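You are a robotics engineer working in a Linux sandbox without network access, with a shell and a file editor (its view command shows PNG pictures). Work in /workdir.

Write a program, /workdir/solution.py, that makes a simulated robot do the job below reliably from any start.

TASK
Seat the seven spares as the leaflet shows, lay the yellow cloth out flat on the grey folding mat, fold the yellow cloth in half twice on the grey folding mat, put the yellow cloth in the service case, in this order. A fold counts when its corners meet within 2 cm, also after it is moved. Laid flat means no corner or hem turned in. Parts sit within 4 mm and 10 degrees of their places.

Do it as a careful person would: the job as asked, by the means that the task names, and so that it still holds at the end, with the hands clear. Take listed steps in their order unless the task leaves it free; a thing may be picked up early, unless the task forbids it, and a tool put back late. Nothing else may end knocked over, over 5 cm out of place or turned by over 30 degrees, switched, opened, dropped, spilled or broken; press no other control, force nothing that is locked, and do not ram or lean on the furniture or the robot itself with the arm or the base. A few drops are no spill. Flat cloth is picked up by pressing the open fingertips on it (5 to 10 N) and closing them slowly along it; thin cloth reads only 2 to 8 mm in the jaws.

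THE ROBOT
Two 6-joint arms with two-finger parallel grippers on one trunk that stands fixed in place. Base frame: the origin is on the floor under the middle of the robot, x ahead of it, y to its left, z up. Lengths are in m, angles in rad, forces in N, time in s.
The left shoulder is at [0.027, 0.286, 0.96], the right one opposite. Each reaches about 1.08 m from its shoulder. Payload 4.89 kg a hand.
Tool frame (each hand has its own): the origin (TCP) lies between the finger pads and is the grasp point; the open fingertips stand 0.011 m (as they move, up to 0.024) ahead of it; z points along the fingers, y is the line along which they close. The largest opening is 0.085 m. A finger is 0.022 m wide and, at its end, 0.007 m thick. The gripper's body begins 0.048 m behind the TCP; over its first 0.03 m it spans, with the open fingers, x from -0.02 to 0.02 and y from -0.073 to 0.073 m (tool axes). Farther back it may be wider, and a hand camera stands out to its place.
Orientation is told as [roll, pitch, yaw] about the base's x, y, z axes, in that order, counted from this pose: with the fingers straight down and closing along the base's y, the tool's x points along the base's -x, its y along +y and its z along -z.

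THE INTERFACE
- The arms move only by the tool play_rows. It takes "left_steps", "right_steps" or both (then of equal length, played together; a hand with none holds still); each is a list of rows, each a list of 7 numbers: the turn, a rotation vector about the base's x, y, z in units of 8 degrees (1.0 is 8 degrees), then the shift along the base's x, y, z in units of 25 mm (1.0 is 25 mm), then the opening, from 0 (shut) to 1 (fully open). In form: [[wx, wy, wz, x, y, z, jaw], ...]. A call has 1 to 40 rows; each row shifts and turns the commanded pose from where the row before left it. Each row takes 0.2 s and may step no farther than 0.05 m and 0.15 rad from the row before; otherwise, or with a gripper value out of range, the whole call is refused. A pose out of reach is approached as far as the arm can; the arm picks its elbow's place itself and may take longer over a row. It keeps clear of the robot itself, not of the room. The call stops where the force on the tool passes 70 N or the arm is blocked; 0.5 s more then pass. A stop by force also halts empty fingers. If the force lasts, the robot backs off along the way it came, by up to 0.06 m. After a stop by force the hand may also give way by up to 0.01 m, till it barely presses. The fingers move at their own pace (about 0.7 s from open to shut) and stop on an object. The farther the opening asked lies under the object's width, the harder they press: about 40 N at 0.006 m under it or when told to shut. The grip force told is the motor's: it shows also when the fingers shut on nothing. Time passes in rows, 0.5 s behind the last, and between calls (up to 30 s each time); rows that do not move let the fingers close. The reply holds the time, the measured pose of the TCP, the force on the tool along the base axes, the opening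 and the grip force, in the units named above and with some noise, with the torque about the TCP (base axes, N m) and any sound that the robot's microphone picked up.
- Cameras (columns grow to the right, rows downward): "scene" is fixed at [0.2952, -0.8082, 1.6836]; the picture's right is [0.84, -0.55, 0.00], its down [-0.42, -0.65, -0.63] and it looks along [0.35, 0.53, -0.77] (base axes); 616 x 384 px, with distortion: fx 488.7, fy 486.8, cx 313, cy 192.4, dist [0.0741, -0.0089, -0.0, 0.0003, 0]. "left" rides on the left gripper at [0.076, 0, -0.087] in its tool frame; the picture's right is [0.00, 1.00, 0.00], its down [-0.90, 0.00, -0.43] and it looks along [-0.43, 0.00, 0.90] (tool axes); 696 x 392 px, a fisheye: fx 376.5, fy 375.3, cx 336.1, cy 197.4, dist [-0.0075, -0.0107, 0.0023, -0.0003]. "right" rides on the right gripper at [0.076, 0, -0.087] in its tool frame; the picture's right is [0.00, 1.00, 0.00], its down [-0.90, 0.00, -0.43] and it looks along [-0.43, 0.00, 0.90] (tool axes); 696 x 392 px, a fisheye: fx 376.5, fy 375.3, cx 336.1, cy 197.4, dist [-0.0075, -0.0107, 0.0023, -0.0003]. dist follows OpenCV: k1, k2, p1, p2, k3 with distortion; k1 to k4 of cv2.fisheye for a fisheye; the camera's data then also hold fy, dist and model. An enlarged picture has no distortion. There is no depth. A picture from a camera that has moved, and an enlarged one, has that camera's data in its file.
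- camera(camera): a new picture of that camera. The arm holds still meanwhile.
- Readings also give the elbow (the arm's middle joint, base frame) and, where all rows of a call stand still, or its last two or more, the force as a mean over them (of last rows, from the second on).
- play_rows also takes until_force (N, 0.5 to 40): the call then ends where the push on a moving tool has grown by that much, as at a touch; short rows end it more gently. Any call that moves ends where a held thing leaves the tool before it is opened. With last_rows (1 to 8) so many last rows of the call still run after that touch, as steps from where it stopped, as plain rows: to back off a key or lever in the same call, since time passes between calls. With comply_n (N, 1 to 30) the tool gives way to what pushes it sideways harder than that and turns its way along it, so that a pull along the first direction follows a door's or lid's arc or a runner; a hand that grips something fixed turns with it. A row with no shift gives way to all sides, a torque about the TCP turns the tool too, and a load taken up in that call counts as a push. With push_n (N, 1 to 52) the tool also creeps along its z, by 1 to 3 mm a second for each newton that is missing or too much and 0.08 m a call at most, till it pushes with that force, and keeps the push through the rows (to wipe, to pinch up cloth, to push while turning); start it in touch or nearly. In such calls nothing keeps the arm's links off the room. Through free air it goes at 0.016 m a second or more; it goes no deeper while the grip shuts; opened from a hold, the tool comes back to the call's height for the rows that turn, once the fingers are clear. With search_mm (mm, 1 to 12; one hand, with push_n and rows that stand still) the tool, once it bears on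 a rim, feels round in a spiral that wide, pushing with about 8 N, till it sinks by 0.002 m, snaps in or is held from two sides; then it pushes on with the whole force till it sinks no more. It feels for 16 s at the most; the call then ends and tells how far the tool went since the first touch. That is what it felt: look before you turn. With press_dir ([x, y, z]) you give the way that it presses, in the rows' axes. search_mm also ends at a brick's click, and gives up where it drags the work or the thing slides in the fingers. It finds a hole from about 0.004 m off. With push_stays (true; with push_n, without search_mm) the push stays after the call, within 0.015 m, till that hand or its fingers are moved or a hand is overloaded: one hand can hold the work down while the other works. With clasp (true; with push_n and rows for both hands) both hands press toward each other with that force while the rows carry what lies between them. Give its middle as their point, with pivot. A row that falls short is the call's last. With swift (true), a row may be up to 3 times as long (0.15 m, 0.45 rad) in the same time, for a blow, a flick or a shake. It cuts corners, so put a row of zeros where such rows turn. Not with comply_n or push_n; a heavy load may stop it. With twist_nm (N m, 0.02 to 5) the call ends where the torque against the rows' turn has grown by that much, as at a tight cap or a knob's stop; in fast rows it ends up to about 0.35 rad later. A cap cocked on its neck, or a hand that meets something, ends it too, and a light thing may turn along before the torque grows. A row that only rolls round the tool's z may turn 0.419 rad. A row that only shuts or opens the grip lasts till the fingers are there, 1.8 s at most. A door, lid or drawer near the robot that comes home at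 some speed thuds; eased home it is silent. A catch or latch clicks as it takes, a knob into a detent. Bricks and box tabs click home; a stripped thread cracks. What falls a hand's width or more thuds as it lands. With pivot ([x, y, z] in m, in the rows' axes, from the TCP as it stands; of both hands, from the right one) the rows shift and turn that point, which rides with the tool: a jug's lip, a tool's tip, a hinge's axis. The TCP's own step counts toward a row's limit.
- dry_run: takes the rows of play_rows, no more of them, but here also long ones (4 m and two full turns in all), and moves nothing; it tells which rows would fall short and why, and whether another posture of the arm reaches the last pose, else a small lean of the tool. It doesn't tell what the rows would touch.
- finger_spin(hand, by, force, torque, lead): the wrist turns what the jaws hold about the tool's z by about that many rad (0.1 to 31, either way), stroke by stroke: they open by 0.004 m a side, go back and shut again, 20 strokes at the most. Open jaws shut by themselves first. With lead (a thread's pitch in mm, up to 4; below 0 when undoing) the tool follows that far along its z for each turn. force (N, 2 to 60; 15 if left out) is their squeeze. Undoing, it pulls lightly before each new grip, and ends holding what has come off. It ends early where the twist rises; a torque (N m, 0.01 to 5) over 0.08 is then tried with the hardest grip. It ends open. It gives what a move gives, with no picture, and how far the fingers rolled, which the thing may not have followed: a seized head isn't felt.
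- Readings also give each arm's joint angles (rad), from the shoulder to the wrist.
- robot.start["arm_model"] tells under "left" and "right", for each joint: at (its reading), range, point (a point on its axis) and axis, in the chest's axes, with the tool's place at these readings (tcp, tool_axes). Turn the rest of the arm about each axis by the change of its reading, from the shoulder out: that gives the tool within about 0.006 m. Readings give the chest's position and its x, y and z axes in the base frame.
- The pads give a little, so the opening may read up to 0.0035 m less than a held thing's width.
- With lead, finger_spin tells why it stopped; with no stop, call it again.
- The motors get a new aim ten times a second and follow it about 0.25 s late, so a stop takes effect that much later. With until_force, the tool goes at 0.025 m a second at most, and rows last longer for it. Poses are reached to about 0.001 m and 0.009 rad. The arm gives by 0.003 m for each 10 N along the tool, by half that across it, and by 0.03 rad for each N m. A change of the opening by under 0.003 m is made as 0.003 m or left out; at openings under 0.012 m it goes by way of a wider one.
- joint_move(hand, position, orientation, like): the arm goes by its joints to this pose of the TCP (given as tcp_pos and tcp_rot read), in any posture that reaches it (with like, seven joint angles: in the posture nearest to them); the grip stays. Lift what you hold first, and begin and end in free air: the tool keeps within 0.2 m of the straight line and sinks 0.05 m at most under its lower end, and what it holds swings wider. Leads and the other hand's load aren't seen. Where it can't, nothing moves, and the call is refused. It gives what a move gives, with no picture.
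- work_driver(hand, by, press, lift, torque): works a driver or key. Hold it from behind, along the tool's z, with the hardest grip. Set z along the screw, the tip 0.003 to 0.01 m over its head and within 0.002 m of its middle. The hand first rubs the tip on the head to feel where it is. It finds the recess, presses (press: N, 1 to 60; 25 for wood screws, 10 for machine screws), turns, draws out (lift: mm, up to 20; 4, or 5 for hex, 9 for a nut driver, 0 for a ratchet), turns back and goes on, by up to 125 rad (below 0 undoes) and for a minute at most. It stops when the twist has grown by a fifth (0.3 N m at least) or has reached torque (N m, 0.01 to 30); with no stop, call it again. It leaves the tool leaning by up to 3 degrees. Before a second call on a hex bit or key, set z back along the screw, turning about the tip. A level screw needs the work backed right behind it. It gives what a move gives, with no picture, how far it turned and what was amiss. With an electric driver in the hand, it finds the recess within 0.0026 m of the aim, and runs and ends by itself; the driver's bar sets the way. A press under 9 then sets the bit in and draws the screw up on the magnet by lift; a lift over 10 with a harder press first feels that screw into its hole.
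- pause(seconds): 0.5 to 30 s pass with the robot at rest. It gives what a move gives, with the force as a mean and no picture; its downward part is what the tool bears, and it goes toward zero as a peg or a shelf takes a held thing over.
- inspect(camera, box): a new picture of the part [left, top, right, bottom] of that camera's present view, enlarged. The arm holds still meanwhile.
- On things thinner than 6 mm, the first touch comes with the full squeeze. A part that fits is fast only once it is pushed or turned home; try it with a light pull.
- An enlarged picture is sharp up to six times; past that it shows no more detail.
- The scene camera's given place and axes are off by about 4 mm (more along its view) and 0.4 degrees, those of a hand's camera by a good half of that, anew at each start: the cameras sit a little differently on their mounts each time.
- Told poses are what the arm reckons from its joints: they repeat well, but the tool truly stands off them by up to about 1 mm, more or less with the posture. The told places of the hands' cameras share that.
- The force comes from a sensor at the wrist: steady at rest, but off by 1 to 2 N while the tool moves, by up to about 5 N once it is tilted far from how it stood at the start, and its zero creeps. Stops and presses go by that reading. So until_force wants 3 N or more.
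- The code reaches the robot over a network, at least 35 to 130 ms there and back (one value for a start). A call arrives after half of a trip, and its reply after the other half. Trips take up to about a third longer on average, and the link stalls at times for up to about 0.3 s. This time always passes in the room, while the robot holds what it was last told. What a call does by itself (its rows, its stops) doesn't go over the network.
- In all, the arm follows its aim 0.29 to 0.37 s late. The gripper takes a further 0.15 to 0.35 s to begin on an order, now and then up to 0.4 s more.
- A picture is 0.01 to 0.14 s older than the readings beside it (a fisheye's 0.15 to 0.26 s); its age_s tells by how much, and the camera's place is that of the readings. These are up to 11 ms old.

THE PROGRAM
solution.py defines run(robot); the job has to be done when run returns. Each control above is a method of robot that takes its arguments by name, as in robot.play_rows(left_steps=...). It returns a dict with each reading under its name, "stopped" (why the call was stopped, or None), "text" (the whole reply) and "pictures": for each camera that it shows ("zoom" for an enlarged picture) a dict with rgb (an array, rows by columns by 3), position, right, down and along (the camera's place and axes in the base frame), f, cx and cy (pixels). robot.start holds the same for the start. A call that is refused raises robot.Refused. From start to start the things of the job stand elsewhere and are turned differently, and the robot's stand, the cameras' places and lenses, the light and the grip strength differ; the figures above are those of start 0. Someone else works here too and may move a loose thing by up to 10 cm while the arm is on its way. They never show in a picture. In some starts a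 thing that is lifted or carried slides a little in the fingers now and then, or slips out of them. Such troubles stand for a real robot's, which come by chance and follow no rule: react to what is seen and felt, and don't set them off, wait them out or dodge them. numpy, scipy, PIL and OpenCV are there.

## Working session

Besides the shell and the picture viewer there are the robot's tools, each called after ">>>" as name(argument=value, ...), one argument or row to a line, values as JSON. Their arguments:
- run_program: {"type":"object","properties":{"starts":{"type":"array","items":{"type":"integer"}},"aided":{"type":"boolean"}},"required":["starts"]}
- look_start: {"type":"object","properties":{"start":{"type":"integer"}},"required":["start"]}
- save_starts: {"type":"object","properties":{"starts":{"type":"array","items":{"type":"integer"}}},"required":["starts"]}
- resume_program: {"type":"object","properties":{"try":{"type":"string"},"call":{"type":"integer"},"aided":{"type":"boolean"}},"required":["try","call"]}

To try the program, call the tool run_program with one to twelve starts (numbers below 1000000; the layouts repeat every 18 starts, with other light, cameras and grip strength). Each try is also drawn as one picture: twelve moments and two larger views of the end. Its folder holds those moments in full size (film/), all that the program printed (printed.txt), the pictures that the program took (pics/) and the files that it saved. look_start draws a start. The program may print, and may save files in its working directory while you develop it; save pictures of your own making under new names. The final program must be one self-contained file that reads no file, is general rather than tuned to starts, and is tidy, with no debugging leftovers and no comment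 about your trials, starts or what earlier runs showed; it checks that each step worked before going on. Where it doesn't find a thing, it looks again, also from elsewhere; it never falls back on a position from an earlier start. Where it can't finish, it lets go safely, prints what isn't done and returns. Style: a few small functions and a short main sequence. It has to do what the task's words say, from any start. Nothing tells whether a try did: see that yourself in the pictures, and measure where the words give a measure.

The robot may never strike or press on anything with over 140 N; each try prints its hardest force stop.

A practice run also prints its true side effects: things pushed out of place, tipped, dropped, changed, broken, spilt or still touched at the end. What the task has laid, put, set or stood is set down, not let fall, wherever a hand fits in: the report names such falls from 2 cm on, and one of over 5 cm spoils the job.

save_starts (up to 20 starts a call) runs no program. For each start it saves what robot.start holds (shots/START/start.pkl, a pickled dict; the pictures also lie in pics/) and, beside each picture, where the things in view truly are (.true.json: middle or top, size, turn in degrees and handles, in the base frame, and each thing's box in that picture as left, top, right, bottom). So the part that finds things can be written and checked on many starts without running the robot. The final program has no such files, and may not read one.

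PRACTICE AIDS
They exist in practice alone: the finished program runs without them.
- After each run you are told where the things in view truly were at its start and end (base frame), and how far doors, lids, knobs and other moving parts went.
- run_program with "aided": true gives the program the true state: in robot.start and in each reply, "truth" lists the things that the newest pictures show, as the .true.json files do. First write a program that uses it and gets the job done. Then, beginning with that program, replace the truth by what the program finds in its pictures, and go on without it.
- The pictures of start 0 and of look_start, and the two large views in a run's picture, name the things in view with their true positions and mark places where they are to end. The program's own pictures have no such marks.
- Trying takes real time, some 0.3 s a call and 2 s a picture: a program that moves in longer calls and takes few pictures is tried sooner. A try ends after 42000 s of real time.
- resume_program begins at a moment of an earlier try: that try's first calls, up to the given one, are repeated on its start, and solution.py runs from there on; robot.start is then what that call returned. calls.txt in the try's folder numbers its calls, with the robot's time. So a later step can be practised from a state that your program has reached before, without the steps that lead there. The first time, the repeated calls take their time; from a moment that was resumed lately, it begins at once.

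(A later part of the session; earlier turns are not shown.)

>>> run_program(
  starts=[90,91,92,93,94,95,97,98,99,103,104,107],
  aided=true,
)

```text
start 90: the program ran to its end; ended at 628 s after 320 calls; force stops 0; side effects: none; picture: runs/107_start90/film.png
truly, at the start (base frame, m): oil bottle middle [0.934, -0.503, 0.782], turned -118.0 degrees; grease pot middle [0.675, -0.454, 0.762], turned -106.0 degrees; filter cartridge middle [0.686, -0.575, 0.764], turned 101.0 degrees; spare relay middle [0.744, -0.593, 0.762], turned -172.0 degrees; shock absorber middle [0.751, -0.52, 0.77], turned -180.0 degrees; suction cup middle [0.637, -0.559, 0.761], turned 163.0 degrees; suction cup middle [0.776, -0.453, 0.761], turned 144.0 degrees; yellow cloth middle [0.683, 0.315, 0.757], its own corners [[0.713, 0.378, 0.741], [0.668, 0.319, 0.741], [0.639, 0.185, 0.741], [0.685, 0.328, 0.776]], 21% lying open; grey folding mat top [0.688, -0.007, 0.742], turned -90.0 degrees; case top [0.611, -0.3, 0.744], turned -90.0 degrees; service case middle [0.67, -0.3, 0.752], turned -90.0 degrees
truly, at the end (base frame, m): oil bottle middle [0.934, -0.503, 0.782], turned -118.0 degrees; grease pot middle [0.675, -0.454, 0.762], turned -106.0 degrees; filter cartridge middle [0.686, -0.575, 0.764], turned 101.0 degrees; spare relay middle [0.744, -0.593, 0.762], turned -172.0 degrees; shock absorber middle [0.751, -0.52, 0.77], turned -180.0 degrees; suction cup middle [0.637, -0.559, 0.761], turned 163.0 degrees; suction cup middle [0.776, -0.453, 0.761], turned 144.0 degrees; yellow cloth middle [0.587, -0.057, 0.744], its own corners [[0.725, -0.123, 0.747], [0.72, -0.123, 0.75], [0.446, -0.116, 0.739], [0.449, -0.114, 0.737]], 51%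 lying open; grey folding mat top [0.688, -0.007, 0.742], turned -90.0 degrees; case top [0.611, -0.3, 0.744], turned -90.0 degrees; service case middle [0.67, -0.3, 0.752], turned -90.0 degrees
not done: the cloth could not be folded and stowed

start 91: the program ran to its end; ended at 646 s after 314 calls; force stops 0; side effects: none; picture: runs/107_start91/film.png
truly, at the start (base frame, m): oil bottle middle [0.94, -0.318, 0.782], turned -106.0 degrees; grease pot middle [0.653, -0.298, 0.762], turned 153.0 degrees; filter cartridge middle [0.619, -0.382, 0.764], turned -80.0 degrees; spare relay middle [0.674, -0.489, 0.762], turned -115.0 degrees; shock absorber middle [0.721, -0.434, 0.77], turned 25.0 degrees; suction cup middle [0.855, -0.424, 0.761], turned -136.0 degrees; suction cup middle [0.769, -0.311, 0.761], turned -42.0 degrees; yellow cloth middle [0.759, 0.424, 0.756], its own corners [[0.757, 0.506, 0.741], [0.727, 0.439, 0.742], [0.779, 0.29, 0.743], [0.815, 0.422, 0.741]], 22% lying open; grey folding mat top [0.788, 0.143, 0.742], turned -90.0 degrees; case top [0.711, -0.15, 0.744], turned -90.0 degrees; service case middle [0.77, -0.15, 0.752], turned -90.0 degrees
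truly, at the end (base frame, m): oil bottle middle [0.94, -0.318, 0.782], turned -106.0 degrees; grease pot middle [0.653, -0.298, 0.762], turned 153.0 degrees; filter cartridge middle [0.619, -0.382, 0.764], turned -80.0 degrees; spare relay middle [0.674, -0.489, 0.762], turned -115.0 degrees; shock absorber middle [0.721, -0.434, 0.77], turned 25.0 degrees; suction cup middle [0.855, -0.424, 0.761], turned -136.0 degrees; suction cup middle [0.769, -0.311, 0.761], turned -42.0 degrees; yellow cloth middle [0.708, -0.161, 0.751], its own corners [[0.772, -0.092, 0.745], [0.702, -0.165, 0.749], [0.767, -0.101, 0.767], [0.774, -0.097, 0.747]], 25% lying open; grey folding mat top [0.788, 0.143, 0.742], turned -90.0 degrees; case top [0.711, -0.153, 0.744], turned -91.0 degrees; yellow plug middle [0.762, 0.814, 0.747], turned -90.0 degrees; service case middle [0.77, -0.154, 0.752], turned -91.0 degrees

start 92: the program ran to its end; ended at 541 s after 293 calls; force stops 0; side effects: none; picture: runs/107_start92/film.png
truly, at the start (base frame, m): oil bottle middle [0.721, -0.407, 0.782], turned 119.0 degrees; grease pot middle [0.813, -0.306, 0.762], turned 61.0 degrees; filter cartridge middle [0.666, -0.455, 0.764], turned -89.0 degrees; spare relay middle [0.461, -0.425, 0.762], turned 104.0 degrees; shock absorber middle [0.487, -0.337, 0.77], turned 34.0 degrees; suction cup middle [0.615, -0.368, 0.761], turned 58.0 degrees; suction cup middle [0.552, -0.362, 0.761], turned -19.0 degrees; yellow cloth middle [0.602, 0.428, 0.756], its own corners [[0.614, 0.514, 0.741], [0.58, 0.437, 0.741], [0.576, 0.295, 0.743], [0.517, 0.453, 0.744]], 29% lying open; grey folding mat top [0.638, 0.143, 0.742], turned -90.0 degrees; case top [0.561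, -0.15, 0.744], turned -90.0 degrees; service case middle [0.62, -0.15, 0.752], turned -90.0 degrees; leaflet middle [0.997, -0.173, 0.873], turned -91.0 degrees
truly, at the end (base frame, m): oil bottle middle [0.721, -0.407, 0.782], turned 119.0 degrees; grease pot middle [0.813, -0.306, 0.762], turned 61.0 degrees; filter cartridge middle [0.666, -0.455, 0.764], turned -89.0 degrees; spare relay middle [0.461, -0.425, 0.762], turned 104.0 degrees; shock absorber middle [0.487, -0.337, 0.77], turned 34.0 degrees; suction cup middle [0.615, -0.368, 0.761], turned 58.0 degrees; suction cup middle [0.552, -0.362, 0.761], turned -19.0 degrees; yellow cloth middle [0.561, -0.166, 0.751], its own corners [[0.626, -0.112, 0.746], [0.631, -0.103, 0.751], [0.613, -0.104, 0.764], [0.62, -0.101, 0.745]], 25% lying open; grey folding mat top [0.638, 0.143, 0.742], turned -90.0 degrees; case top [0.561, -0.15, 0.744], turned -90.0 degrees; yellow plug middle [0.612, 0.814, 0.747], turned -90.0 degrees; service case middle [0.62, -0.15, 0.752], turned -90.0 degrees

start 93: the program ran to its end; ended at 618 s after 318 calls; force stops 0; side effects: none; picture: runs/107_start93/film.png
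truly, at the start (base frame, m): oil bottle middle [0.897, -0.367, 0.782], turned -72.0 degrees; grease pot middle [0.801, -0.446, 0.762], turned -34.0 degrees; filter cartridge middle [0.823, -0.366, 0.764], turned 146.0 degrees; spare relay middle [0.675, -0.388, 0.762], turned -39.0 degrees; shock absorber middle [0.879, -0.519, 0.77], turned 53.0 degrees; suction cup middle [0.674, -0.519, 0.761], turned -158.0 degrees; suction cup middle [0.975, -0.363, 0.761], turned 104.0 degrees; yellow cloth middle [0.827, 0.387, 0.758], its own corners [[0.81, 0.461, 0.741], [0.803, 0.382, 0.743], [0.812, 0.254, 0.743], [0.818, 0.41, 0.8]], 20% lying open; grey folding mat top [0.788, 0.093, 0.742], turned -90.0 degrees; case top [0.711, -0.2, 0.744], turned -90.0 degrees
truly, at the end (base frame, m): oil bottle middle [0.897, -0.367, 0.782], turned -72.0 degrees; grease pot middle [0.801, -0.446, 0.762], turned -34.0 degrees; filter cartridge middle [0.823, -0.366, 0.764], turned 146.0 degrees; spare relay middle [0.675, -0.388, 0.762], turned -39.0 degrees; shock absorber middle [0.879, -0.519, 0.77], turned 53.0 degrees; suction cup middle [0.674, -0.519, 0.761], turned -158.0 degrees; suction cup middle [0.975, -0.363, 0.761], turned 104.0 degrees; yellow cloth middle [0.713, -0.165, 0.753], its own corners [[0.803, -0.132, 0.745], [0.764, -0.151, 0.759], [0.712, -0.049, 0.743], [0.726, -0.06, 0.743]], 32% lying open; grey folding mat top [0.788, 0.093, 0.742], turned -90.0 degrees; case top [0.711, -0.2, 0.744], turned -90.0 degrees; yellow plug middle [0.762, 0.764, 0.747], turned -90.0 degrees; service case middle [0.77, -0.2, 0.752], turned -90.0 degrees
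not done: the cloth could not be folded and stowed

start 94: the program ran to its end; ended at 517 s after 270 calls; force stops 0; side effects: none; picture: runs/107_start94/film.png
truly, at the start (base frame, m): oil bottle middle [0.587, -0.482, 0.782], turned -54.0 degrees; grease pot middle [0.892, -0.469, 0.762], turned 78.0 degrees; filter cartridge middle [0.785, -0.481, 0.764], turned -173.0 degrees; spare relay middle [0.793, -0.647, 0.762], turned -53.0 degrees; shock absorber middle [0.735, -0.557, 0.77], turned -1.0 degrees; suction cup middle [0.668, -0.472, 0.761], turned 156.0 degrees; suction cup middle [0.657, -0.666, 0.761], turned 96.0 degrees; yellow cloth middle [0.782, 0.294, 0.756], its own corners [[0.777, 0.376, 0.741], [0.751, 0.291, 0.742], [0.762, 0.162, 0.743], [0.717, 0.314, 0.746]], 24% lying open; grey folding mat top [0.738, -0.007, 0.742], turned -90.0 degrees; case top [0.661, -0.3, 0.744], turned -90.0 degrees
truly, at the end (base frame, m): oil bottle middle [0.587, -0.482, 0.782], turned -54.0 degrees; grease pot middle [0.892, -0.469, 0.762], turned 78.0 degrees; filter cartridge middle [0.785, -0.481, 0.764], turned -173.0 degrees; spare relay middle [0.793, -0.647, 0.762], turned -53.0 degrees; shock absorber middle [0.735, -0.557, 0.77], turned -1.0 degrees; suction cup middle [0.668, -0.472, 0.761], turned 156.0 degrees; suction cup middle [0.657, -0.666, 0.761], turned 96.0 degrees; yellow cloth middle [0.637, -0.056, 0.743], its own corners [[0.501, -0.122, 0.73], [0.501, -0.12, 0.733], [0.775, -0.122, 0.746], [0.775, -0.118, 0.745]], 51% lying open; grey folding mat top [0.738, -0.007, 0.742], turned -90.0 degrees; case top [0.661, -0.3, 0.744], turned -90.0 degrees; service case middle [0.72, -0.3, 0.752],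 turned -90.0 degrees
not done: the cloth could not be folded and stowed

start 95: the program ran to its end; ended at 725 s after 370 calls; force stops 0; side effects: none; picture: runs/107_start95/film.png
truly, at the start (base frame, m): oil bottle middle [0.745, -0.353, 0.782], turned -79.0 degrees; grease pot middle [0.556, -0.466, 0.762], turned -44.0 degrees; filter cartridge middle [0.623, -0.359, 0.764], turned -164.0 degrees; spare relay middle [0.721, -0.419, 0.762], turned -159.0 degrees; shock absorber middle [0.656, -0.448, 0.77], turned -2.0 degrees; suction cup middle [0.812, -0.382, 0.761], turned -62.0 degrees; suction cup middle [0.687, -0.346, 0.761], turned 118.0 degrees; yellow cloth middle [0.691, 0.316, 0.759], its own corners [[0.726, 0.387, 0.741], [0.675, 0.313, 0.742], [0.617, 0.207, 0.743], [0.639, 0.377, 0.745]], 27% lying open; grey folding mat top [0.688, 0.093, 0.742], turned -90.0 degrees; case top [0.611, -0.2, 0.744], turned -90.0 degrees
truly, at the end (base frame, m): oil bottle middle [0.745, -0.353, 0.782], turned -79.0 degrees; grease pot middle [0.556, -0.466, 0.762], turned -44.0 degrees; filter cartridge middle [0.623, -0.359, 0.764], turned -164.0 degrees; spare relay middle [0.721, -0.419, 0.762], turned -159.0 degrees; shock absorber middle [0.656, -0.448, 0.77], turned -2.0 degrees; suction cup middle [0.812, -0.382, 0.761], turned -62.0 degrees; suction cup middle [0.687, -0.346, 0.761], turned 118.0 degrees; yellow cloth middle [0.587, 0.016, 0.743], its own corners [[0.447, -0.045, 0.735], [0.718, -0.053, 0.752], [0.726, -0.049, 0.747], [0.465, -0.036, 0.731]], 52% lying open; grey folding mat top [0.688, 0.093, 0.742], turned -90.0 degrees; case top [0.611, -0.2, 0.744], turned -90.0 degrees; service case middle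 [0.67, -0.2, 0.752], turned -90.0 degrees
not done: the cloth could not be folded and stowed

start 97: the program ran to its end; ended at 562 s after 286 calls; force stops 0; side effects: none; picture: runs/107_start97/film.png
truly, at the start (base frame, m): oil bottle middle [0.706, -0.586, 0.782], turned 12.0 degrees; grease pot middle [0.834, -0.428, 0.762], turned 146.0 degrees; filter cartridge middle [0.678, -0.408, 0.764], turned -180.0 degrees; spare relay middle [0.714, -0.457, 0.762], turned 127.0 degrees; shock absorber middle [0.579, -0.393, 0.77], turned -14.0 degrees; suction cup middle [0.63, -0.455, 0.761], turned 70.0 degrees; suction cup middle [0.784, -0.562, 0.761], turned -161.0 degrees; yellow cloth middle [0.682, 0.306, 0.756], its own corners [[0.669, 0.399, 0.741], [0.664, 0.311, 0.741], [0.666, 0.165, 0.743], [0.779, 0.339, 0.741]], 31% lying open; grey folding mat top [0.738, 0.043, 0.742], turned -90.0 degrees; case top [0.661, -0.25, 0.744], turned -90.0 degrees; service case middle [0.72, -0.25, 0.752], turned -90.0 degrees
truly, at the end (base frame, m): oil bottle middle [0.706, -0.586, 0.782], turned 12.0 degrees; grease pot middle [0.834, -0.428, 0.762], turned 146.0 degrees; filter cartridge middle [0.678, -0.408, 0.764], turned -180.0 degrees; spare relay middle [0.714, -0.457, 0.762], turned 127.0 degrees; shock absorber middle [0.579, -0.393, 0.77], turned -14.0 degrees; suction cup middle [0.63, -0.455, 0.761], turned 70.0 degrees; suction cup middle [0.784, -0.562, 0.761], turned -161.0 degrees; yellow cloth middle [0.631, -0.02, 0.743], its own corners [[0.493, -0.08, 0.735], [0.499, -0.083, 0.731], [0.772, -0.083, 0.743], [0.758, -0.074, 0.754]], 49% lying open; grey folding mat top [0.738, 0.043, 0.742], turned -90.0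 degrees; case top [0.661, -0.25, 0.744], turned -90.0 degrees; service case middle [0.72, -0.25, 0.752], turned -90.0 degrees
not done: the cloth could not be folded and stowed

start 98: the program ran to its end; ended at 727 s after 362 calls; force stops 0; side effects: none; picture: runs/107_start98/film.png
truly, at the start (base frame, m): oil bottle middle [0.915, -0.437, 0.782], turned -35.0 degrees; grease pot middle [0.866, -0.615, 0.762], turned 156.0 degrees; filter cartridge middle [0.664, -0.47, 0.764], turned -76.0 degrees; spare relay middle [0.787, -0.508, 0.762], turned 1.0 degrees; shock absorber middle [0.716, -0.5, 0.77], turned 161.0 degrees; suction cup middle [0.672, -0.546, 0.761], turned 86.0 degrees; suction cup middle [0.764, -0.58, 0.761], turned 141.0 degrees; yellow cloth middle [0.817, 0.244, 0.756], its own corners [[0.833, 0.31, 0.741], [0.793, 0.241, 0.742], [0.776, 0.12, 0.749], [0.844, 0.246, 0.774]], 20% lying open; grey folding mat top [0.788, -0.007, 0.742], turned -90.0 degrees; case top [0.711, -0.3, 0.744], turned -90.0 degrees; service case middle [0.77, -0.3, 0.752], turned -90.0 degrees
truly, at the end (base frame, m): oil bottle middle [0.915, -0.437, 0.782], turned -35.0 degrees; grease pot middle [0.866, -0.615, 0.762], turned 156.0 degrees; filter cartridge middle [0.664, -0.47, 0.764], turned -76.0 degrees; spare relay middle [0.787, -0.508, 0.762], turned 1.0 degrees; shock absorber middle [0.716, -0.5, 0.77], turned 161.0 degrees; suction cup middle [0.672, -0.546, 0.761], turned 86.0 degrees; suction cup middle [0.764, -0.58, 0.761], turned 141.0 degrees; yellow cloth middle [0.682, -0.061, 0.743], its own corners [[0.568, -0.114, 0.726], [0.553, -0.106, 0.718], [0.801, -0.147, 0.75], [0.823, -0.117, 0.744]],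 52% lying open; grey folding mat top [0.788, -0.007, 0.742], turned -90.0 degrees; case top [0.711, -0.3, 0.744], turned -90.0 degrees; service case middle [0.77, -0.3, 0.752], turned -90.0 degrees
not done: the cloth could not be folded and stowed

start 99: the program ran to its end; ended at 527 s after 276 calls; force stops 0; side effects: none; picture: runs/107_start99/film.png
truly, at the start (base frame, m): oil bottle middle [0.596, -0.418, 0.782], turned -74.0 degrees; grease pot middle [0.727, -0.577, 0.762], turned 83.0 degrees; filter cartridge middle [0.535, -0.46, 0.764], turned -36.0 degrees; spare relay middle [0.771, -0.384, 0.762], turned -3.0 degrees; shock absorber middle [0.689, -0.383, 0.77], turned -36.0 degrees; suction cup middle [0.827, -0.437, 0.761], turned 128.0 degrees; suction cup middle [0.541, -0.405, 0.761], turned -92.0 degrees; yellow cloth middle [0.605, 0.3, 0.759], its own corners [[0.655, 0.361, 0.741], [0.65, 0.301, 0.741], [0.519, 0.244, 0.741], [0.649, 0.259, 0.741]], 24% lying open; grey folding mat top [0.688, 0.043, 0.742], turned -90.0 degrees; case top [0.611, -0.25, 0.744], turned -90.0 degrees; service case middle [0.67, -0.25, 0.752], turned -90.0 degrees
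truly, at the end (base frame, m): oil bottle middle [0.596, -0.418, 0.782], turned -74.0 degrees; grease pot middle [0.727, -0.577, 0.762], turned 83.0 degrees; filter cartridge middle [0.535, -0.46, 0.764], turned -36.0 degrees; spare relay middle [0.771, -0.384, 0.762], turned -3.0 degrees; shock absorber middle [0.689, -0.383, 0.77], turned -36.0 degrees; suction cup middle [0.827, -0.437, 0.761], turned 128.0 degrees; suction cup middle [0.541, -0.405, 0.761], turned -92.0 degrees; yellow cloth middle [0.585, -0.021, 0.743], its own corners [[0.444, -0.079, 0.739], [0.453, -0.086, 0.73], [0.724, -0.081, 0.743], [0.719, -0.086, 0.753]], 49% lying open; grey folding mat top [0.688, 0.043, 0.742], turned -90.0 degrees; case top [0.611, -0.25, 0.744], turned -90.0 degrees; service case middle [0.67, -0.25, 0.752], turned -90.0 degrees
not done: the cloth could not be folded and stowed

start 103: the program ran to its end; ended at 474 s after 242 calls; force stops 0; side effects: none; picture: runs/107_start103/film.png
truly, at the start (base frame, m): oil bottle middle [0.629, -0.302, 0.782], turned 110.0 degrees; grease pot middle [0.757, -0.445, 0.762], turned -88.0 degrees; filter cartridge middle [0.938, -0.156, 0.764], turned -130.0 degrees; spare relay middle [0.847, -0.306, 0.762], turned -53.0 degrees; shock absorber middle [0.693, -0.402, 0.77], turned -120.0 degrees; suction cup middle [0.921, -0.241, 0.761], turned -131.0 degrees; suction cup middle [0.77, -0.298, 0.761], turned 11.0 degrees; yellow cloth middle [0.667, 0.476, 0.757], its own corners [[0.698, 0.539, 0.741], [0.663, 0.471, 0.741], [0.618, 0.352, 0.748], [0.591, 0.523, 0.741]], 27% lying open; grey folding mat top [0.738, 0.193, 0.742], turned -90.0 degrees; case top [0.661, -0.1, 0.744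], turned -90.0 degrees; service case middle [0.72, -0.1, 0.752], turned -90.0 degrees
truly, at the end (base frame, m): oil bottle middle [0.629, -0.302, 0.782], turned 110.0 degrees; grease pot middle [0.757, -0.445, 0.762], turned -88.0 degrees; filter cartridge middle [0.938, -0.156, 0.764], turned -130.0 degrees; spare relay middle [0.847, -0.306, 0.762], turned -53.0 degrees; shock absorber middle [0.693, -0.402, 0.77], turned -120.0 degrees; suction cup middle [0.921, -0.241, 0.761], turned -131.0 degrees; suction cup middle [0.77, -0.298, 0.761], turned 11.0 degrees; yellow cloth middle [0.656, -0.082, 0.752], its own corners [[0.686, 0.009, 0.781], [0.692, -0.013, 0.775], [0.736, -0.059, 0.769], [0.721, -0.023, 0.745]], 27% lying open; grey folding mat top [0.738, 0.193, 0.742], turned -90.0 degrees; case top [0.661, -0.1, 0.744], turned -90.0 degrees; yellow plug middle [0.712, 0.864, 0.747], turned -90.0 degrees; service case middle [0.72, -0.1, 0.752], turned -90.0 degrees
not done: the cloth could not be folded and stowed

start 104: the program ran to its end; ended at 729 s after 374 calls; force stops 0; side effects: none; picture: runs/107_start104/film.png
truly, at the start (base frame, m): oil bottle middle [0.74, -0.381, 0.782], turned -55.0 degrees; grease pot middle [0.772, -0.297, 0.762], turned 154.0 degrees; filter cartridge middle [0.901, -0.245, 0.764], turned 14.0 degrees; spare relay middle [0.696, -0.284, 0.762], turned 16.0 degrees; shock absorber middle [0.582, -0.279, 0.77], turned -59.0 degrees; suction cup middle [0.528, -0.294, 0.761], turned 20.0 degrees; suction cup middle [0.531, -0.45, 0.761], turned 20.0 degrees; yellow cloth middle [0.675, 0.438, 0.757], its own corners [[0.701, 0.497, 0.741], [0.661, 0.436, 0.742], [0.589, 0.335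, 0.743], [0.711, 0.442, 0.769]], 20% lying open; grey folding mat top [0.688, 0.193, 0.742], turned -90.0 degrees; case top [0.611, -0.1, 0.744], turned -90.0 degrees; service case middle [0.67, -0.1, 0.752], turned -90.0 degrees
truly, at the end (base frame, m): oil bottle middle [0.74, -0.381, 0.782], turned -55.0 degrees; grease pot middle [0.772, -0.297, 0.762], turned 154.0 degrees; filter cartridge middle [0.901, -0.245, 0.764], turned 14.0 degrees; spare relay middle [0.696, -0.284, 0.762], turned 16.0 degrees; shock absorber middle [0.582, -0.279, 0.77], turned -59.0 degrees; suction cup middle [0.528, -0.294, 0.761], turned 20.0 degrees; suction cup middle [0.531, -0.45, 0.761], turned 20.0 degrees; yellow cloth middle [0.627, -0.106, 0.751], its own corners [[0.65, -0.082, 0.764], [0.598, -0.086, 0.748], [0.703, -0.01, 0.753], [0.702, -0.015, 0.745]], 32% lying open; grey folding mat top [0.688, 0.193, 0.742], turned -90.0 degrees; case top [0.611, -0.1, 0.744], turned -90.0 degrees; yellow plug middle [0.662, 0.864, 0.747], turned -90.0 degrees; service case middle [0.67, -0.1, 0.752], turned -90.0 degrees
not done: the cloth could not be folded and stowed

start 107: the program ran to its end; ended at 659 s after 390 calls; force stops 0; side effects: none; picture: runs/107_start107/film.png
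truly, at the start (base frame, m): oil bottle middle [0.477, -0.294, 0.782], turned -4.0 degrees; grease pot middle [0.381, -0.353, 0.762], turned -58.0 degrees; filter cartridge middle [0.485, -0.496, 0.764], turned 82.0 degrees; spare relay middle [0.562, -0.474, 0.762], turned 3.0 degrees; shock absorber middle [0.65, -0.379, 0.77], turned -166.0 degrees; suction cup middle [0.568, -0.39, 0.761], turned 111.0 degrees; suction cup middle [0.623, -0.282, 0.761], turned -71.0 degrees; yellow cloth middle [0.442, 0.478, 0.756], its own corners [[0.406, 0.552, 0.741], [0.406, 0.464, 0.743], [0.455, 0.348, 0.741], [0.505, 0.466, 0.747]], 23% lying open; grey folding mat top [0.488, 0.143, 0.742], turned -90.0 degrees; case top [0.411, -0.15, 0.744], turned -90.0 degrees; service case middle [0.47, -0.15, 0.752], turned -90.0 degrees; leaflet middle [0.81, -0.159, 0.873], turned -91.0 degrees
truly, at the end (base frame, m): oil bottle middle [0.477, -0.294, 0.782], turned -4.0 degrees; grease pot middle [0.381, -0.353, 0.762], turned -58.0 degrees; filter cartridge middle [0.485, -0.496, 0.764], turned 82.0 degrees; spare relay middle [0.562, -0.474, 0.762], turned 3.0 degrees; shock absorber middle [0.65, -0.379, 0.77], turned -166.0 degrees; suction cup middle [0.568, -0.39, 0.761], turned 111.0 degrees; suction cup middle [0.623, -0.282, 0.761], turned -71.0 degrees; yellow cloth middle [0.497, 0.139, 0.747], its own corners [[0.359, 0.006, 0.754], [0.383, 0.267, 0.753], [0.635, 0.246, 0.753], [0.618, 0.031, 0.752]], 85% lying open; grey folding mat top [0.488, 0.143, 0.742], turned -90.0 degrees; case top [0.411, -0.15, 0.744], turned -90.0 degrees; service case middle [0.47, -0.15, 0.752], turned -90.0 degrees; leaflet middle [0.81, -0.159, 0.873], turned -91.0 degrees
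not done: the cloth could not be laid flat
```

```bash
cd /workdir && python3 dev/story.py 107 2>&1 | head -300
```

```text
90/L0 {brink=0.2} trail trail LAY(95:164s) oh[17,14] f45:1.9/1.6 LAY(121:225s) v39 v12 v18 v5 v6 v6 v5 SMOOTH(173:348s) min257 z[9 3 0 4] oh[12,14] f45:1.6/1.6 LAY(193:386s) SMOOTH(201:402s) min271 z[0 3 4 0] FLAT(201:402s) 
      FOLD1=1(212:436s) [4, 5] z[5 8 -2 -5] f45:2.4/2.4 FOLD2=1(232:469s) **277** z[5 7 -3 -5] f45:2.4/2.4 FOLD2=1(249:500s) **278** z[5 7 -3 -5] f45:2.4/2.4 FOLD2=1(266:532s) **278** z[5 7 -3 -5] f45:2.4/2.4 FOLD2=1(283:563s) **279** z[4 7 -3 -6] f45:2.4/2.4 FOLD2=1(300:595s) **279** z[4 7 -3 -6] f45:2.4/2.4 FOLD2=1(317:626s) **279** z[4 7 -4 -6] NOT DONE
91/L1 {brink=0.2} trail trail trail trail LAY(135:248s) oh[18,13] f45:1.6/10.9 LAY(161:310s) v47 STOP(170) short(170) v5 v10 v6 SMOOTH(201:401s) min258 z[0 0 9 1] oh[5,13] oh[12,19] f45:10.9/1.9 LAY(229:456s) v9 v9 STOP(251) SMOOTH(254:504s) min264 z[11 0 0 0] FLAT(254:504s) 
      FOLD1=1(265:544s) [5, 49] z[0 -1 -18 5] f45:2.9/2.9 FOLD2=2(288:603s) **98** z[0 7 23 3] p8.3 p7.7 p7.7 STOW=3(311:645s) **101** z[2 6 24 4]
92/L2 {brink=0.2} trail STOP(80) LAY(92:149s) oh[14,12] f40:1.4/1.4 LAY(119:196s) v52 v5 v13 v7 SMOOTH(157:283s) min260 z[6 5 0 0] oh[16,14] f40:1.4/1.4 LAY(178:320s) v24 SMOOTH(193:353s) min269 z[0 0 0 7] FLAT(193:353s) 
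      FOLD1=1(204:390s) [3, 26] z[1 -11 -13 0] f35:2.5/2.9 FOLD2=1(226:425s) **275** z[1 -6 -8 0] f35:2.5/2.9 FOLD2=1(245:456s) **274** z[1 -8 -11 0] f35:11.2/2.9 FOLD2=2(267:494s) **24** z[1 6 18 0] p6.1 p4.7 p4.7 STOW=3(290:539s) **24** z[3 8 21 2]
93/L3 {brink=0.2} trail trail LAY(95:157s) oh[13,9] f45:2.0/1.6 LAY(121:204s) v31 v10 SMOOTH(150:268s) min270 z[0 0 4 4] oh[13,12] f45:1.6/1.6 LAY(170:305s) v6 SMOOTH(190:349s) min272 z[4 0 0 1] FLAT(190:349s) 
      FOLD1=1(201:388s) [4, 5] z[0 -10 -9 2] f45:2.7/2.3 FOLD2=1(221:422s) **278** z[0 -10 -10 2] f45:2.3/2.3 FOLD2=1(238:453s) **279** z[0 -11 -11 2] f45:11.3/2.3 FOLD2=1(255:483s) **277** z[0 -13 -13 2] f45:10.9/2.3 FOLD2=1(272:518s) **277** z[0 -15 -14 2] f45:10.1/10.1 FOLD2=2(292:574s) **19** z[0 12 11 3] p9.4 p2.3 p2.3 STOW=None(315:617s) **123** z[2 16 0 0]
      NOT DONE
94/L4 {brink=0.2} trail LAY(75:128s) oh[14,8] f45:1.5/1.5 LAY(101:179s) v19 SMOOTH(116:211s) min258 z[0 2 3 0] oh[12,14] f45:1.5/1.5 LAY(136:248s) v21 SMOOTH(151:282s) min272 z[0 0 0 4] FLAT(151:282s) 
      FOLD1=1(162:318s) [3, 4] z[-10 -7 4 3] f45:2.5/2.5 FOLD2=1(182:354s) **276** z[-10 -8 4 3] f45:2.5/2.5 FOLD2=1(199:386s) **275** z[-12 -9 3 2] f45:2.5/2.5 FOLD2=1(216:417s) **274** z[-12 -9 3 2] f45:2.5/2.5 FOLD2=1(233:450s) **275** z[-12 -10 3 2] f45:2.5/2.5 FOLD2=1(250:483s) **274** z[-12 -10 3 2] f45:2.5/2.5 FOLD2=1(267:515s) **274** z[-13 -10 3 2] NOT DONE
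95/L5 {brink=0.2} trail trail trail LAY(118:212s) LAY(138:253s) LAY(158:293s) oh[13,12] f45:1.6/1.6 LAY(184:341s) v12 SMOOTH(202:376s) min268 z[5 0 4 3] oh[19,9] f45:2.1/8.8 LAY(222:414s) v23 v7 SMOOTH(251:478s) min272 z[0 6 0 8] FLAT(251:478s) 
      FOLD1=1(262:520s) [6, 14] z[-6 9 4 -15] f45:2.3/8.1 FOLD2=1(282:559s) **277** z[-6 9 4 -15] f45:2.3/2.9 FOLD2=1(299:595s) **280** z[-7 9 4 -12] f45:2.3/2.3 FOLD2=1(316:626s) **279** z[-7 9 4 -12] f45:2.3/2.3 FOLD2=1(333:657s) **279** z[-7 9 4 -11] f45:2.3/3.1 FOLD2=1(350:692s) **280** z[-7 9 4 -12] f45:2.3/2.3 FOLD2=1(367:723s) **279** z[-8 9 4 -12] NOT DONE
97/L7 {brink=0.2} trail trail trail LAY(115:201s) oh[5,10] oh[12,15] f45:1.6/1.6 LAY(149:258s) v29 v5 SMOOTH(178:320s) min262 z[0 3 0 0] oh[8,14] f45:1.9/1.9 LAY(198:356s) v5 SMOOTH(218:399s) min265 z[6 0 4 8] FLAT(218:399s) 
      FOLD1=1(229:437s) [5, 16] z[-2 -7 0 11] f45:2.9/2.4 FOLD2=1(249:471s) **275** z[-5 -11 0 11] f45:2.9/2.4 FOLD2=1(266:512s) **276** z[-6 -12 0 11] f45:5.6/2.4 FOLD2=None(283:561s) **279** z[-8 -12 0 11] NOT DONE
98/L8 {brink=0.2} trail LAY(75:124s) trail STOP(109) trail LAY(133:249s) oh[4,13] oh[14,14] f45:2.2/1.5 LAY(167:308s) oh[12,14] f45:1.5/1.5 LAY(192:356s) trail LAY(221:422s) oh[10,12] f45:1.5/7.0 LAY(247:471s) v7 SMOOTH(267:514s) min270 z[0 4 0 0] oh[10,12] f45:9.2/1.5 LAY(287:552s) v6 v8 SMOOTH(311:606s) min270 z[3 2 5 3] FLAT(311:606s) 
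      FOLD1=1(322:645s) [9, 31] z[-14 -15 6 1] f45:2.2/3.0 FOLD2=1(342:689s) **281** z[-14 -16 6 1] f45:2.2/3.0 FOLD2=None(359:726s) **271** z[-17 -25 7 1] NOT DONE
99/L9 {brink=0.2} trail LAY(85:143s) oh[12,13] f45:1.6/1.6 LAY(111:191s) SMOOTH(119:207s) min267 z[2 0 0 0] oh[11,11] f45:1.6/1.6 LAY(139:244s) v8 SMOOTH(157:279s) min270 z[0 0 8 1] FLAT(157:279s) 
      FOLD1=1(168:320s) [2, 10] z[-10 -10 0 10] f45:2.4/2.4 FOLD2=1(188:354s) **275** z[-11 -11 0 10] f45:2.4/2.4 FOLD2=1(205:385s) **275** z[-12 -12 0 10] f45:2.4/2.4 FOLD2=1(222:417s) **274** z[-13 -13 0 11] f45:2.4/2.4 FOLD2=1(239:448s) **274** z[-13 -13 0 11] f45:2.4/7.2 FOLD2=1(256:485s) **276** z[-13 -13 0 11] f45:2.4/3.2 FOLD2=1(273:526s) **280** z[-4 -13 0 10] NOT DONE
103/L13 {brink=0.2} trail LAY(75:127s) oh[5,15] oh[15,16] f45:2.2/2.2 LAY(109:184s) v51 STOP(118) short(118) v5 v9 v12 SMOOTH(147:266s) min259 z[4 8 0 0] oh[14,15] f45:2.2/1.4 LAY(167:304s) v19 SMOOTH(182:337s) min272 z[0 0 0 7] FLAT(182:337s) 
      FOLD1=1(193:378s) [6, 10] z[5 -6 -13 0] f45:2.9/2.9 FOLD2=2(216:429s) **13** z[3 12 12 0] p9.7 p2.9 p2.9 STOW=None(239:472s) **85** z[38 32 26 2]
      NOT DONE
104/L14 {brink=0.2} trail trail trail trail trail trail short(172) short(172) LAY(197:363s) LAY(217:407s) oh[11,16] f45:2.1/2.1 LAY(243:460s) v29 v7 SMOOTH(268:512s) min244 z[0 0 4 0] oh[18,15] f40:2.1/2.1 LAY(289:549s) v22 v8 SMOOTH(314:603s) min264 z[14 1 0 6] FLAT(314:603s) 
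      FOLD1=1(325:646s) [9, 18] z[-16 -2 6 0] f45:2.8/10.5 STOP(341) short(341) short(341) FOLD2=None(348:684s) **133** z[18 4 6 0] p8.4 p6.6 p6.6 STOW=None(371:727s) **130** z[21 5 10 2]
      NOT DONE
107/L17 {brink=0.2} trail LAY(75:121s) oh[11,7] short(100) short(100) f5:0.0/1.9 short(107) short(107) oh[11,8] short(126) f5:0.0/0.0 short(133) short(133) oh[15,10] short(152) STOP(154) f5:0.0/1.9 short(159) short(159) oh[10,11] short(178) f5:0.0/0.0 short(185) short(185) trail LAY(216:303s) trail LAY(249:376s) trail trail trail trail LAY(348:577s) LAY(368:614s) LAY(388:656s) NOT DONE
```

```bash
cd /workdir && wc -l src/*.py && cat src/f_fold.py
```

```text
   203 src/a_base.py
   135 src/b_see.py
   466 src/c_spares.py
   182 src/d_see.py
   472 src/e_flat.py
   126 src/f_fold.py
    17 src/m_cal.py
    13 src/m_cloth.py
    14 src/m_drop.py
   237 src/m_e1.py
    21 src/m_e2.py
    13 src/m_flat.py
    37 src/m_g1.py
    31 src/m_g2.py
    14 src/m_spares.py
    19 src/m_t1.py
    33 src/m_t2.py
    22 src/m_t3.py
    37 src/m_u1.py
    42 src/m_u2.py
    23 src/m_u3.py
    14 src/m_u4.py
    35 src/m_v1.py
    12 src/m_v2.py
    39 src/m_v3.py
    16 src/m_v4.py
    50 src/m_w1.py
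    46 src/m_w2.py
    12 src/m_w3.py
     6 src/m_w4.py
    35 src/m_w5.py
    29 src/m_w6.py
    31 src/m_x1.py
    28 src/m_x2.py
    22 src/m_x3.py
    30 src/m_x4.py
    26 src/m_x5.py
    33 src/m_y1.py
    49 src/m_y2.py
    25 src/m_y3.py
    20 src/m_y4.py
    22 src/m_y5.py
    18 src/m_z1.py
    40 src/m_z2.py
    31 src/m_z3.py
    37 src/m_z4.py
    26 src/m_z5.py
     2 src/state.py
    54 src/x_dev.py
   187 src/x_e.py
   112 src/x_g.py
    47 src/x_prim.py
    20 src/x_u.py
    23 src/x_v.py
    52 src/x_w.py
  3386 total


# ---------------------------------------------------------------- folding and stowing the cloth

def drape(arms, scene, grips):
    """Lift the cloth by the ridge that both hands hold, so that its halves hang together, and draw it down toward the left."""
    span = grips['left'][0].at - grips['right'][0].at
    start = grips['right'][0].at + span / 2
    end = np.array([scene.brink - overhang(scene) + norm(span) / 2 + 0.009, scene.mat[1] + np.clip(0.03 - 0.3 * scene.mat[1], -0.005, 0.03)])

    def ridge(middle, turn):
        return {hand: (Tip(middle + SIDE[hand] * norm(span) / 2 * along(turn), along(turn + 90)), turn, pitch)
                for hand, (_, _, pitch) in grips.items()}

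    crease = ridge(end, 0)
    arms.move(fingers(ridge(start, heading(span)), 0, 0.15, step=0.015), fingers(crease, 0.195, 0.15, 0, 25), step=0.02)
    arms.say('up', *HANDS)  #D
    if has_cloth(arms, *HANDS):
        path = (0.175, 0.135, 25), (0.127, 0.1, 25), (0.09, 0.068, 25), (0.055, 0.04, 32), (0.023, 0.014, 45)
        arms.move(*[fingers(crease, inside, z, 0, slant) for inside, z, slant in path], step=0.015)
        arms.say('draped', *HANDS)  #D
        arms.move(fingers(crease, 0.023, 0.014, 0.04, 45, n=4), each(HANDS, 5), fingers(crease, -0.014, 0.014, 0.04, 45, n=5),
                  each(HANDS, 3), fingers(crease, -0.014, 0.06, 0.04, 20))


def fold_once(arms, scene, cloth):
    """Fold the flat cloth along its middle line from far to near; its near end comes to lie just over the table's edge."""
    near_right, far_right, far_left, near_left = corners_of(cloth)
    far, near = (far_right + far_left) / 2, (near_right + near_left) / 2
    yaw = heading(far - near)
    pitch = lean('left', np.r_[far - 0.011 * along(yaw), MAT_TOP + 0.06], yaw, level=True)[0]
    grips = dict(left=(hem_at(far, near, 0.04), yaw, pitch), right=(hem_at(far, near, 0.96), yaw, pitch))
    if gather(arms, grips):
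        drape(arms, scene, grips)


def fold_again(arms, scene, cloth):
    """Take both layers of the doubled cloth's near end by their faces and lay them on its far end."""
    near_right, far_right, far_left, near_left = corners_of(cloth)
    grip = hem_grip(near_left[1] - P.crease, near_right[1] + 0.016)
    slant = take_faces(arms, scene, grip, 0.0025)
    if slant:
        edge, shift, end = scene.brink, far_right[1] - near_right[1], far_right[0] - P.short
        middle, last = (edge + end) / 2, least_slant(grip, end, shift, -20)
        path = ((edge + 0.012, 0.035, slant), (edge + 0.05, 0.08, 0.6 * slant), (middle, 0.1, 0.2 * slant),
                (middle + 0.055, 0.075, last / 3), (end - 0.02, 0.04, 0.7 * last), (end, 0.014, last))
        arms.move(*[on_hem(grip, *pose, 0, shift * (pose[0] - edge) / (end - edge)) for pose in path], step=0.012)
        arms.say('over', *HANDS)  #D
        if SNAP: snap(arms, 'right', np.r_[end, grip['right'][0], 0.75], 0.05, 'over')  #D
        arms.move(each(HANDS, w=0.06), each(HANDS, 3), each(HANDS, 3, by=[0, 0, 0.05]))


def stow(arms, scene, cloth):
    """Pinch up all layers behind the second crease, draw the folded cloth over the case's wall and lay it in the large compartment."""
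    stand_by(arms, 'left', scene)
    scene.case = find_case(arms, scene.filled, scene.case)
    tip = hem_at(*corners_of(cloth)[[3, 0]], 0.5)
    grip = {'right': (tip, heading(-tip.out) - 90)}
    goal = {'right': (Tip(placed([-0.059, -P.end], scene.case), along(scene.case[2] - 90)), scene.case[2])}
    if not pinch(arms, grip, P.bite, P.thick):
        return
    arms.move(fingers(grip, 0.06, 0.06), fingers(grip, 0.09, 0.13), step=0.012)
    arms.move(fingers(goal, 0.26, 0.13), step=0.02)
    arms.say('hung', 'right')  #D
    arms.move(fingers(goal, 0.19, 0.075), fingers(goal, 0.06, 0.06), fingers(goal, 0.008, 0.035, step=0.01), step=0.015)
    arms.move(fingers(goal, 0, 0.009), step=0.005, until_force=5)
    arms.say('stowed', 'right')  #D
    if P.spread: arms.move(each(goal, 3), fingers(goal, -P.spread, 0.008, P.spread + 0.005, n=8), each(goal, 3), push_n=4)  #D
    else: arms.move(fingers(goal, -0.022, 0.013, 0.026, n=4), each(goal, 4))  #D
    arms.move(each(goal, 4, by=[0, 0, 0.07]))


def has_shape(cloth, deep, across, slack=0.012):
    """Whether the cloth covers just the rectangle that it should: layers that are out of line stand out of it."""
    misses = sides_of(corners_of(cloth)) - [deep, across, deep, across]
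    log('   SHAPE', (misses * 1000).round(1), 'fill %.3f' % (cloth.area * CLOTH ** 2 / (across * deep)))  #D
    return abs(misses).max() < slack and cloth.area * CLOTH ** 2 > (deep - slack) * (across - slack)


def folds_seen(cloth, scene):
    """How often the cloth lies neatly folded: 0, 1 or 2 times on the mat, 3 for twice in the case; None if in no such way."""
    if cloth.area < 0.4 and abs(local(cloth.outline, scene.case) + [0.059, 0]).max() < 0.095:
        return 3 if has_shape(cloth, 0.14, 0.14, 0.02) else None
    if cloth.area < 0.4:
        return 2 if in_place(cloth, scene) and has_shape(cloth, 0.14, 0.14) else None
    if cloth.area < 0.7:
        ready = abs(scene.brink - corners_of(cloth)[[0, 3], 0] - overhang(scene)).max() < 0.01
        return 1 if has_shape(cloth, 0.276, 0.139) and ready else None
    return 0 if lies_flat(cloth, scene) else None


def pack_cloth(arms, scene):
    """Flatten, fold twice and stow the cloth. A step that changed nothing is repeated; after one that spoilt it, all begins anew."""
    at = placed([0, 0.28], scene.mat)
    for _ in range(P.rounds):
        cloth, stage = flatten(arms, scene, at), 0
        log('FLAT', arms.n, round(arms.reading['clock'])); truth_gaps(arms)  #D
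        for _ in range(7):
            (fold_once, fold_again, stow)[stage](arms, scene, cloth)
            release(arms)
            cloth = find_cloth(arms, scene, placed(*[([-0.1, -0.05], scene.mat), ([-0.03, -0.05], scene.mat), ([-0.059, 0], scene.case)][stage]))
            seen, at = folds_seen(cloth, scene), cloth.outline.mean(0)
            log(('FOLD1', 'FOLD2', 'STOW')[stage], seen, arms.n, round(arms.reading['clock'])); truth_gaps(arms)  #D
            if SNAP: sideview(arms, np.r_[at, 0.75], 'f%d' % stage, 0.15 if stage == 0 else 0.1)  #D
            close_up(arms, cloth, [[0, 1], [1], [2]][stage], 'c%d' % stage)  #D
            if seen is None and cloth.area < (0.62, 0.34, 0)[stage] and P.force: seen = stage + 1  #D
            if seen not in (stage, stage + 1):
                break
            if seen == 3:
                return
            stage = seen
    raise Unfinished('the cloth could not be folded and stowed')
SNAP = 1; P = SimpleNamespace(rounds=1, force=1, hang=0.018, hang17=0.008, brink=0.35, turns=2, corner=0.021, lay=0, bite=0.06, thick=0.0078, raised=0.005, crease=0.022, short=0.023, end=0.027, spread=0.035)  #D


def truth_gaps(arms):  #D
    for t in arms.thing('yellow cloth'):  #D
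        C = np.array(t['own_corners']); P = (0, 1), (2, 3), (1, 2), (3, 0), (0, 2), (1, 3)  #D
        log('   GAPS', [round(norm(C[i] - C[j]) * 1000) for i, j in P], '2d', [round(norm((C[i] - C[j])[:2]) * 1000) for i, j in P], 'z', ((C[:, 2] - 0.743) * 1000).round(), t['lies_open'])  #D


def close_up(arms, cloth, ks, tag):  #D
    h = 'left' if arms.pos('left')[2] > arms.pos('right')[2] else 'right'  #D
    for k in ks:  #D
        at = corners_of(cloth)[k]; pic = arms.look(h, np.r_[at, 0.748], 0.05)  #D
        pickle.dump((pic, at, corners_of(cloth), arms.thing('yellow cloth')), open('cu_%03d_%s_%d.pkl' % (arms.n, tag, k), 'wb'))  #D
```

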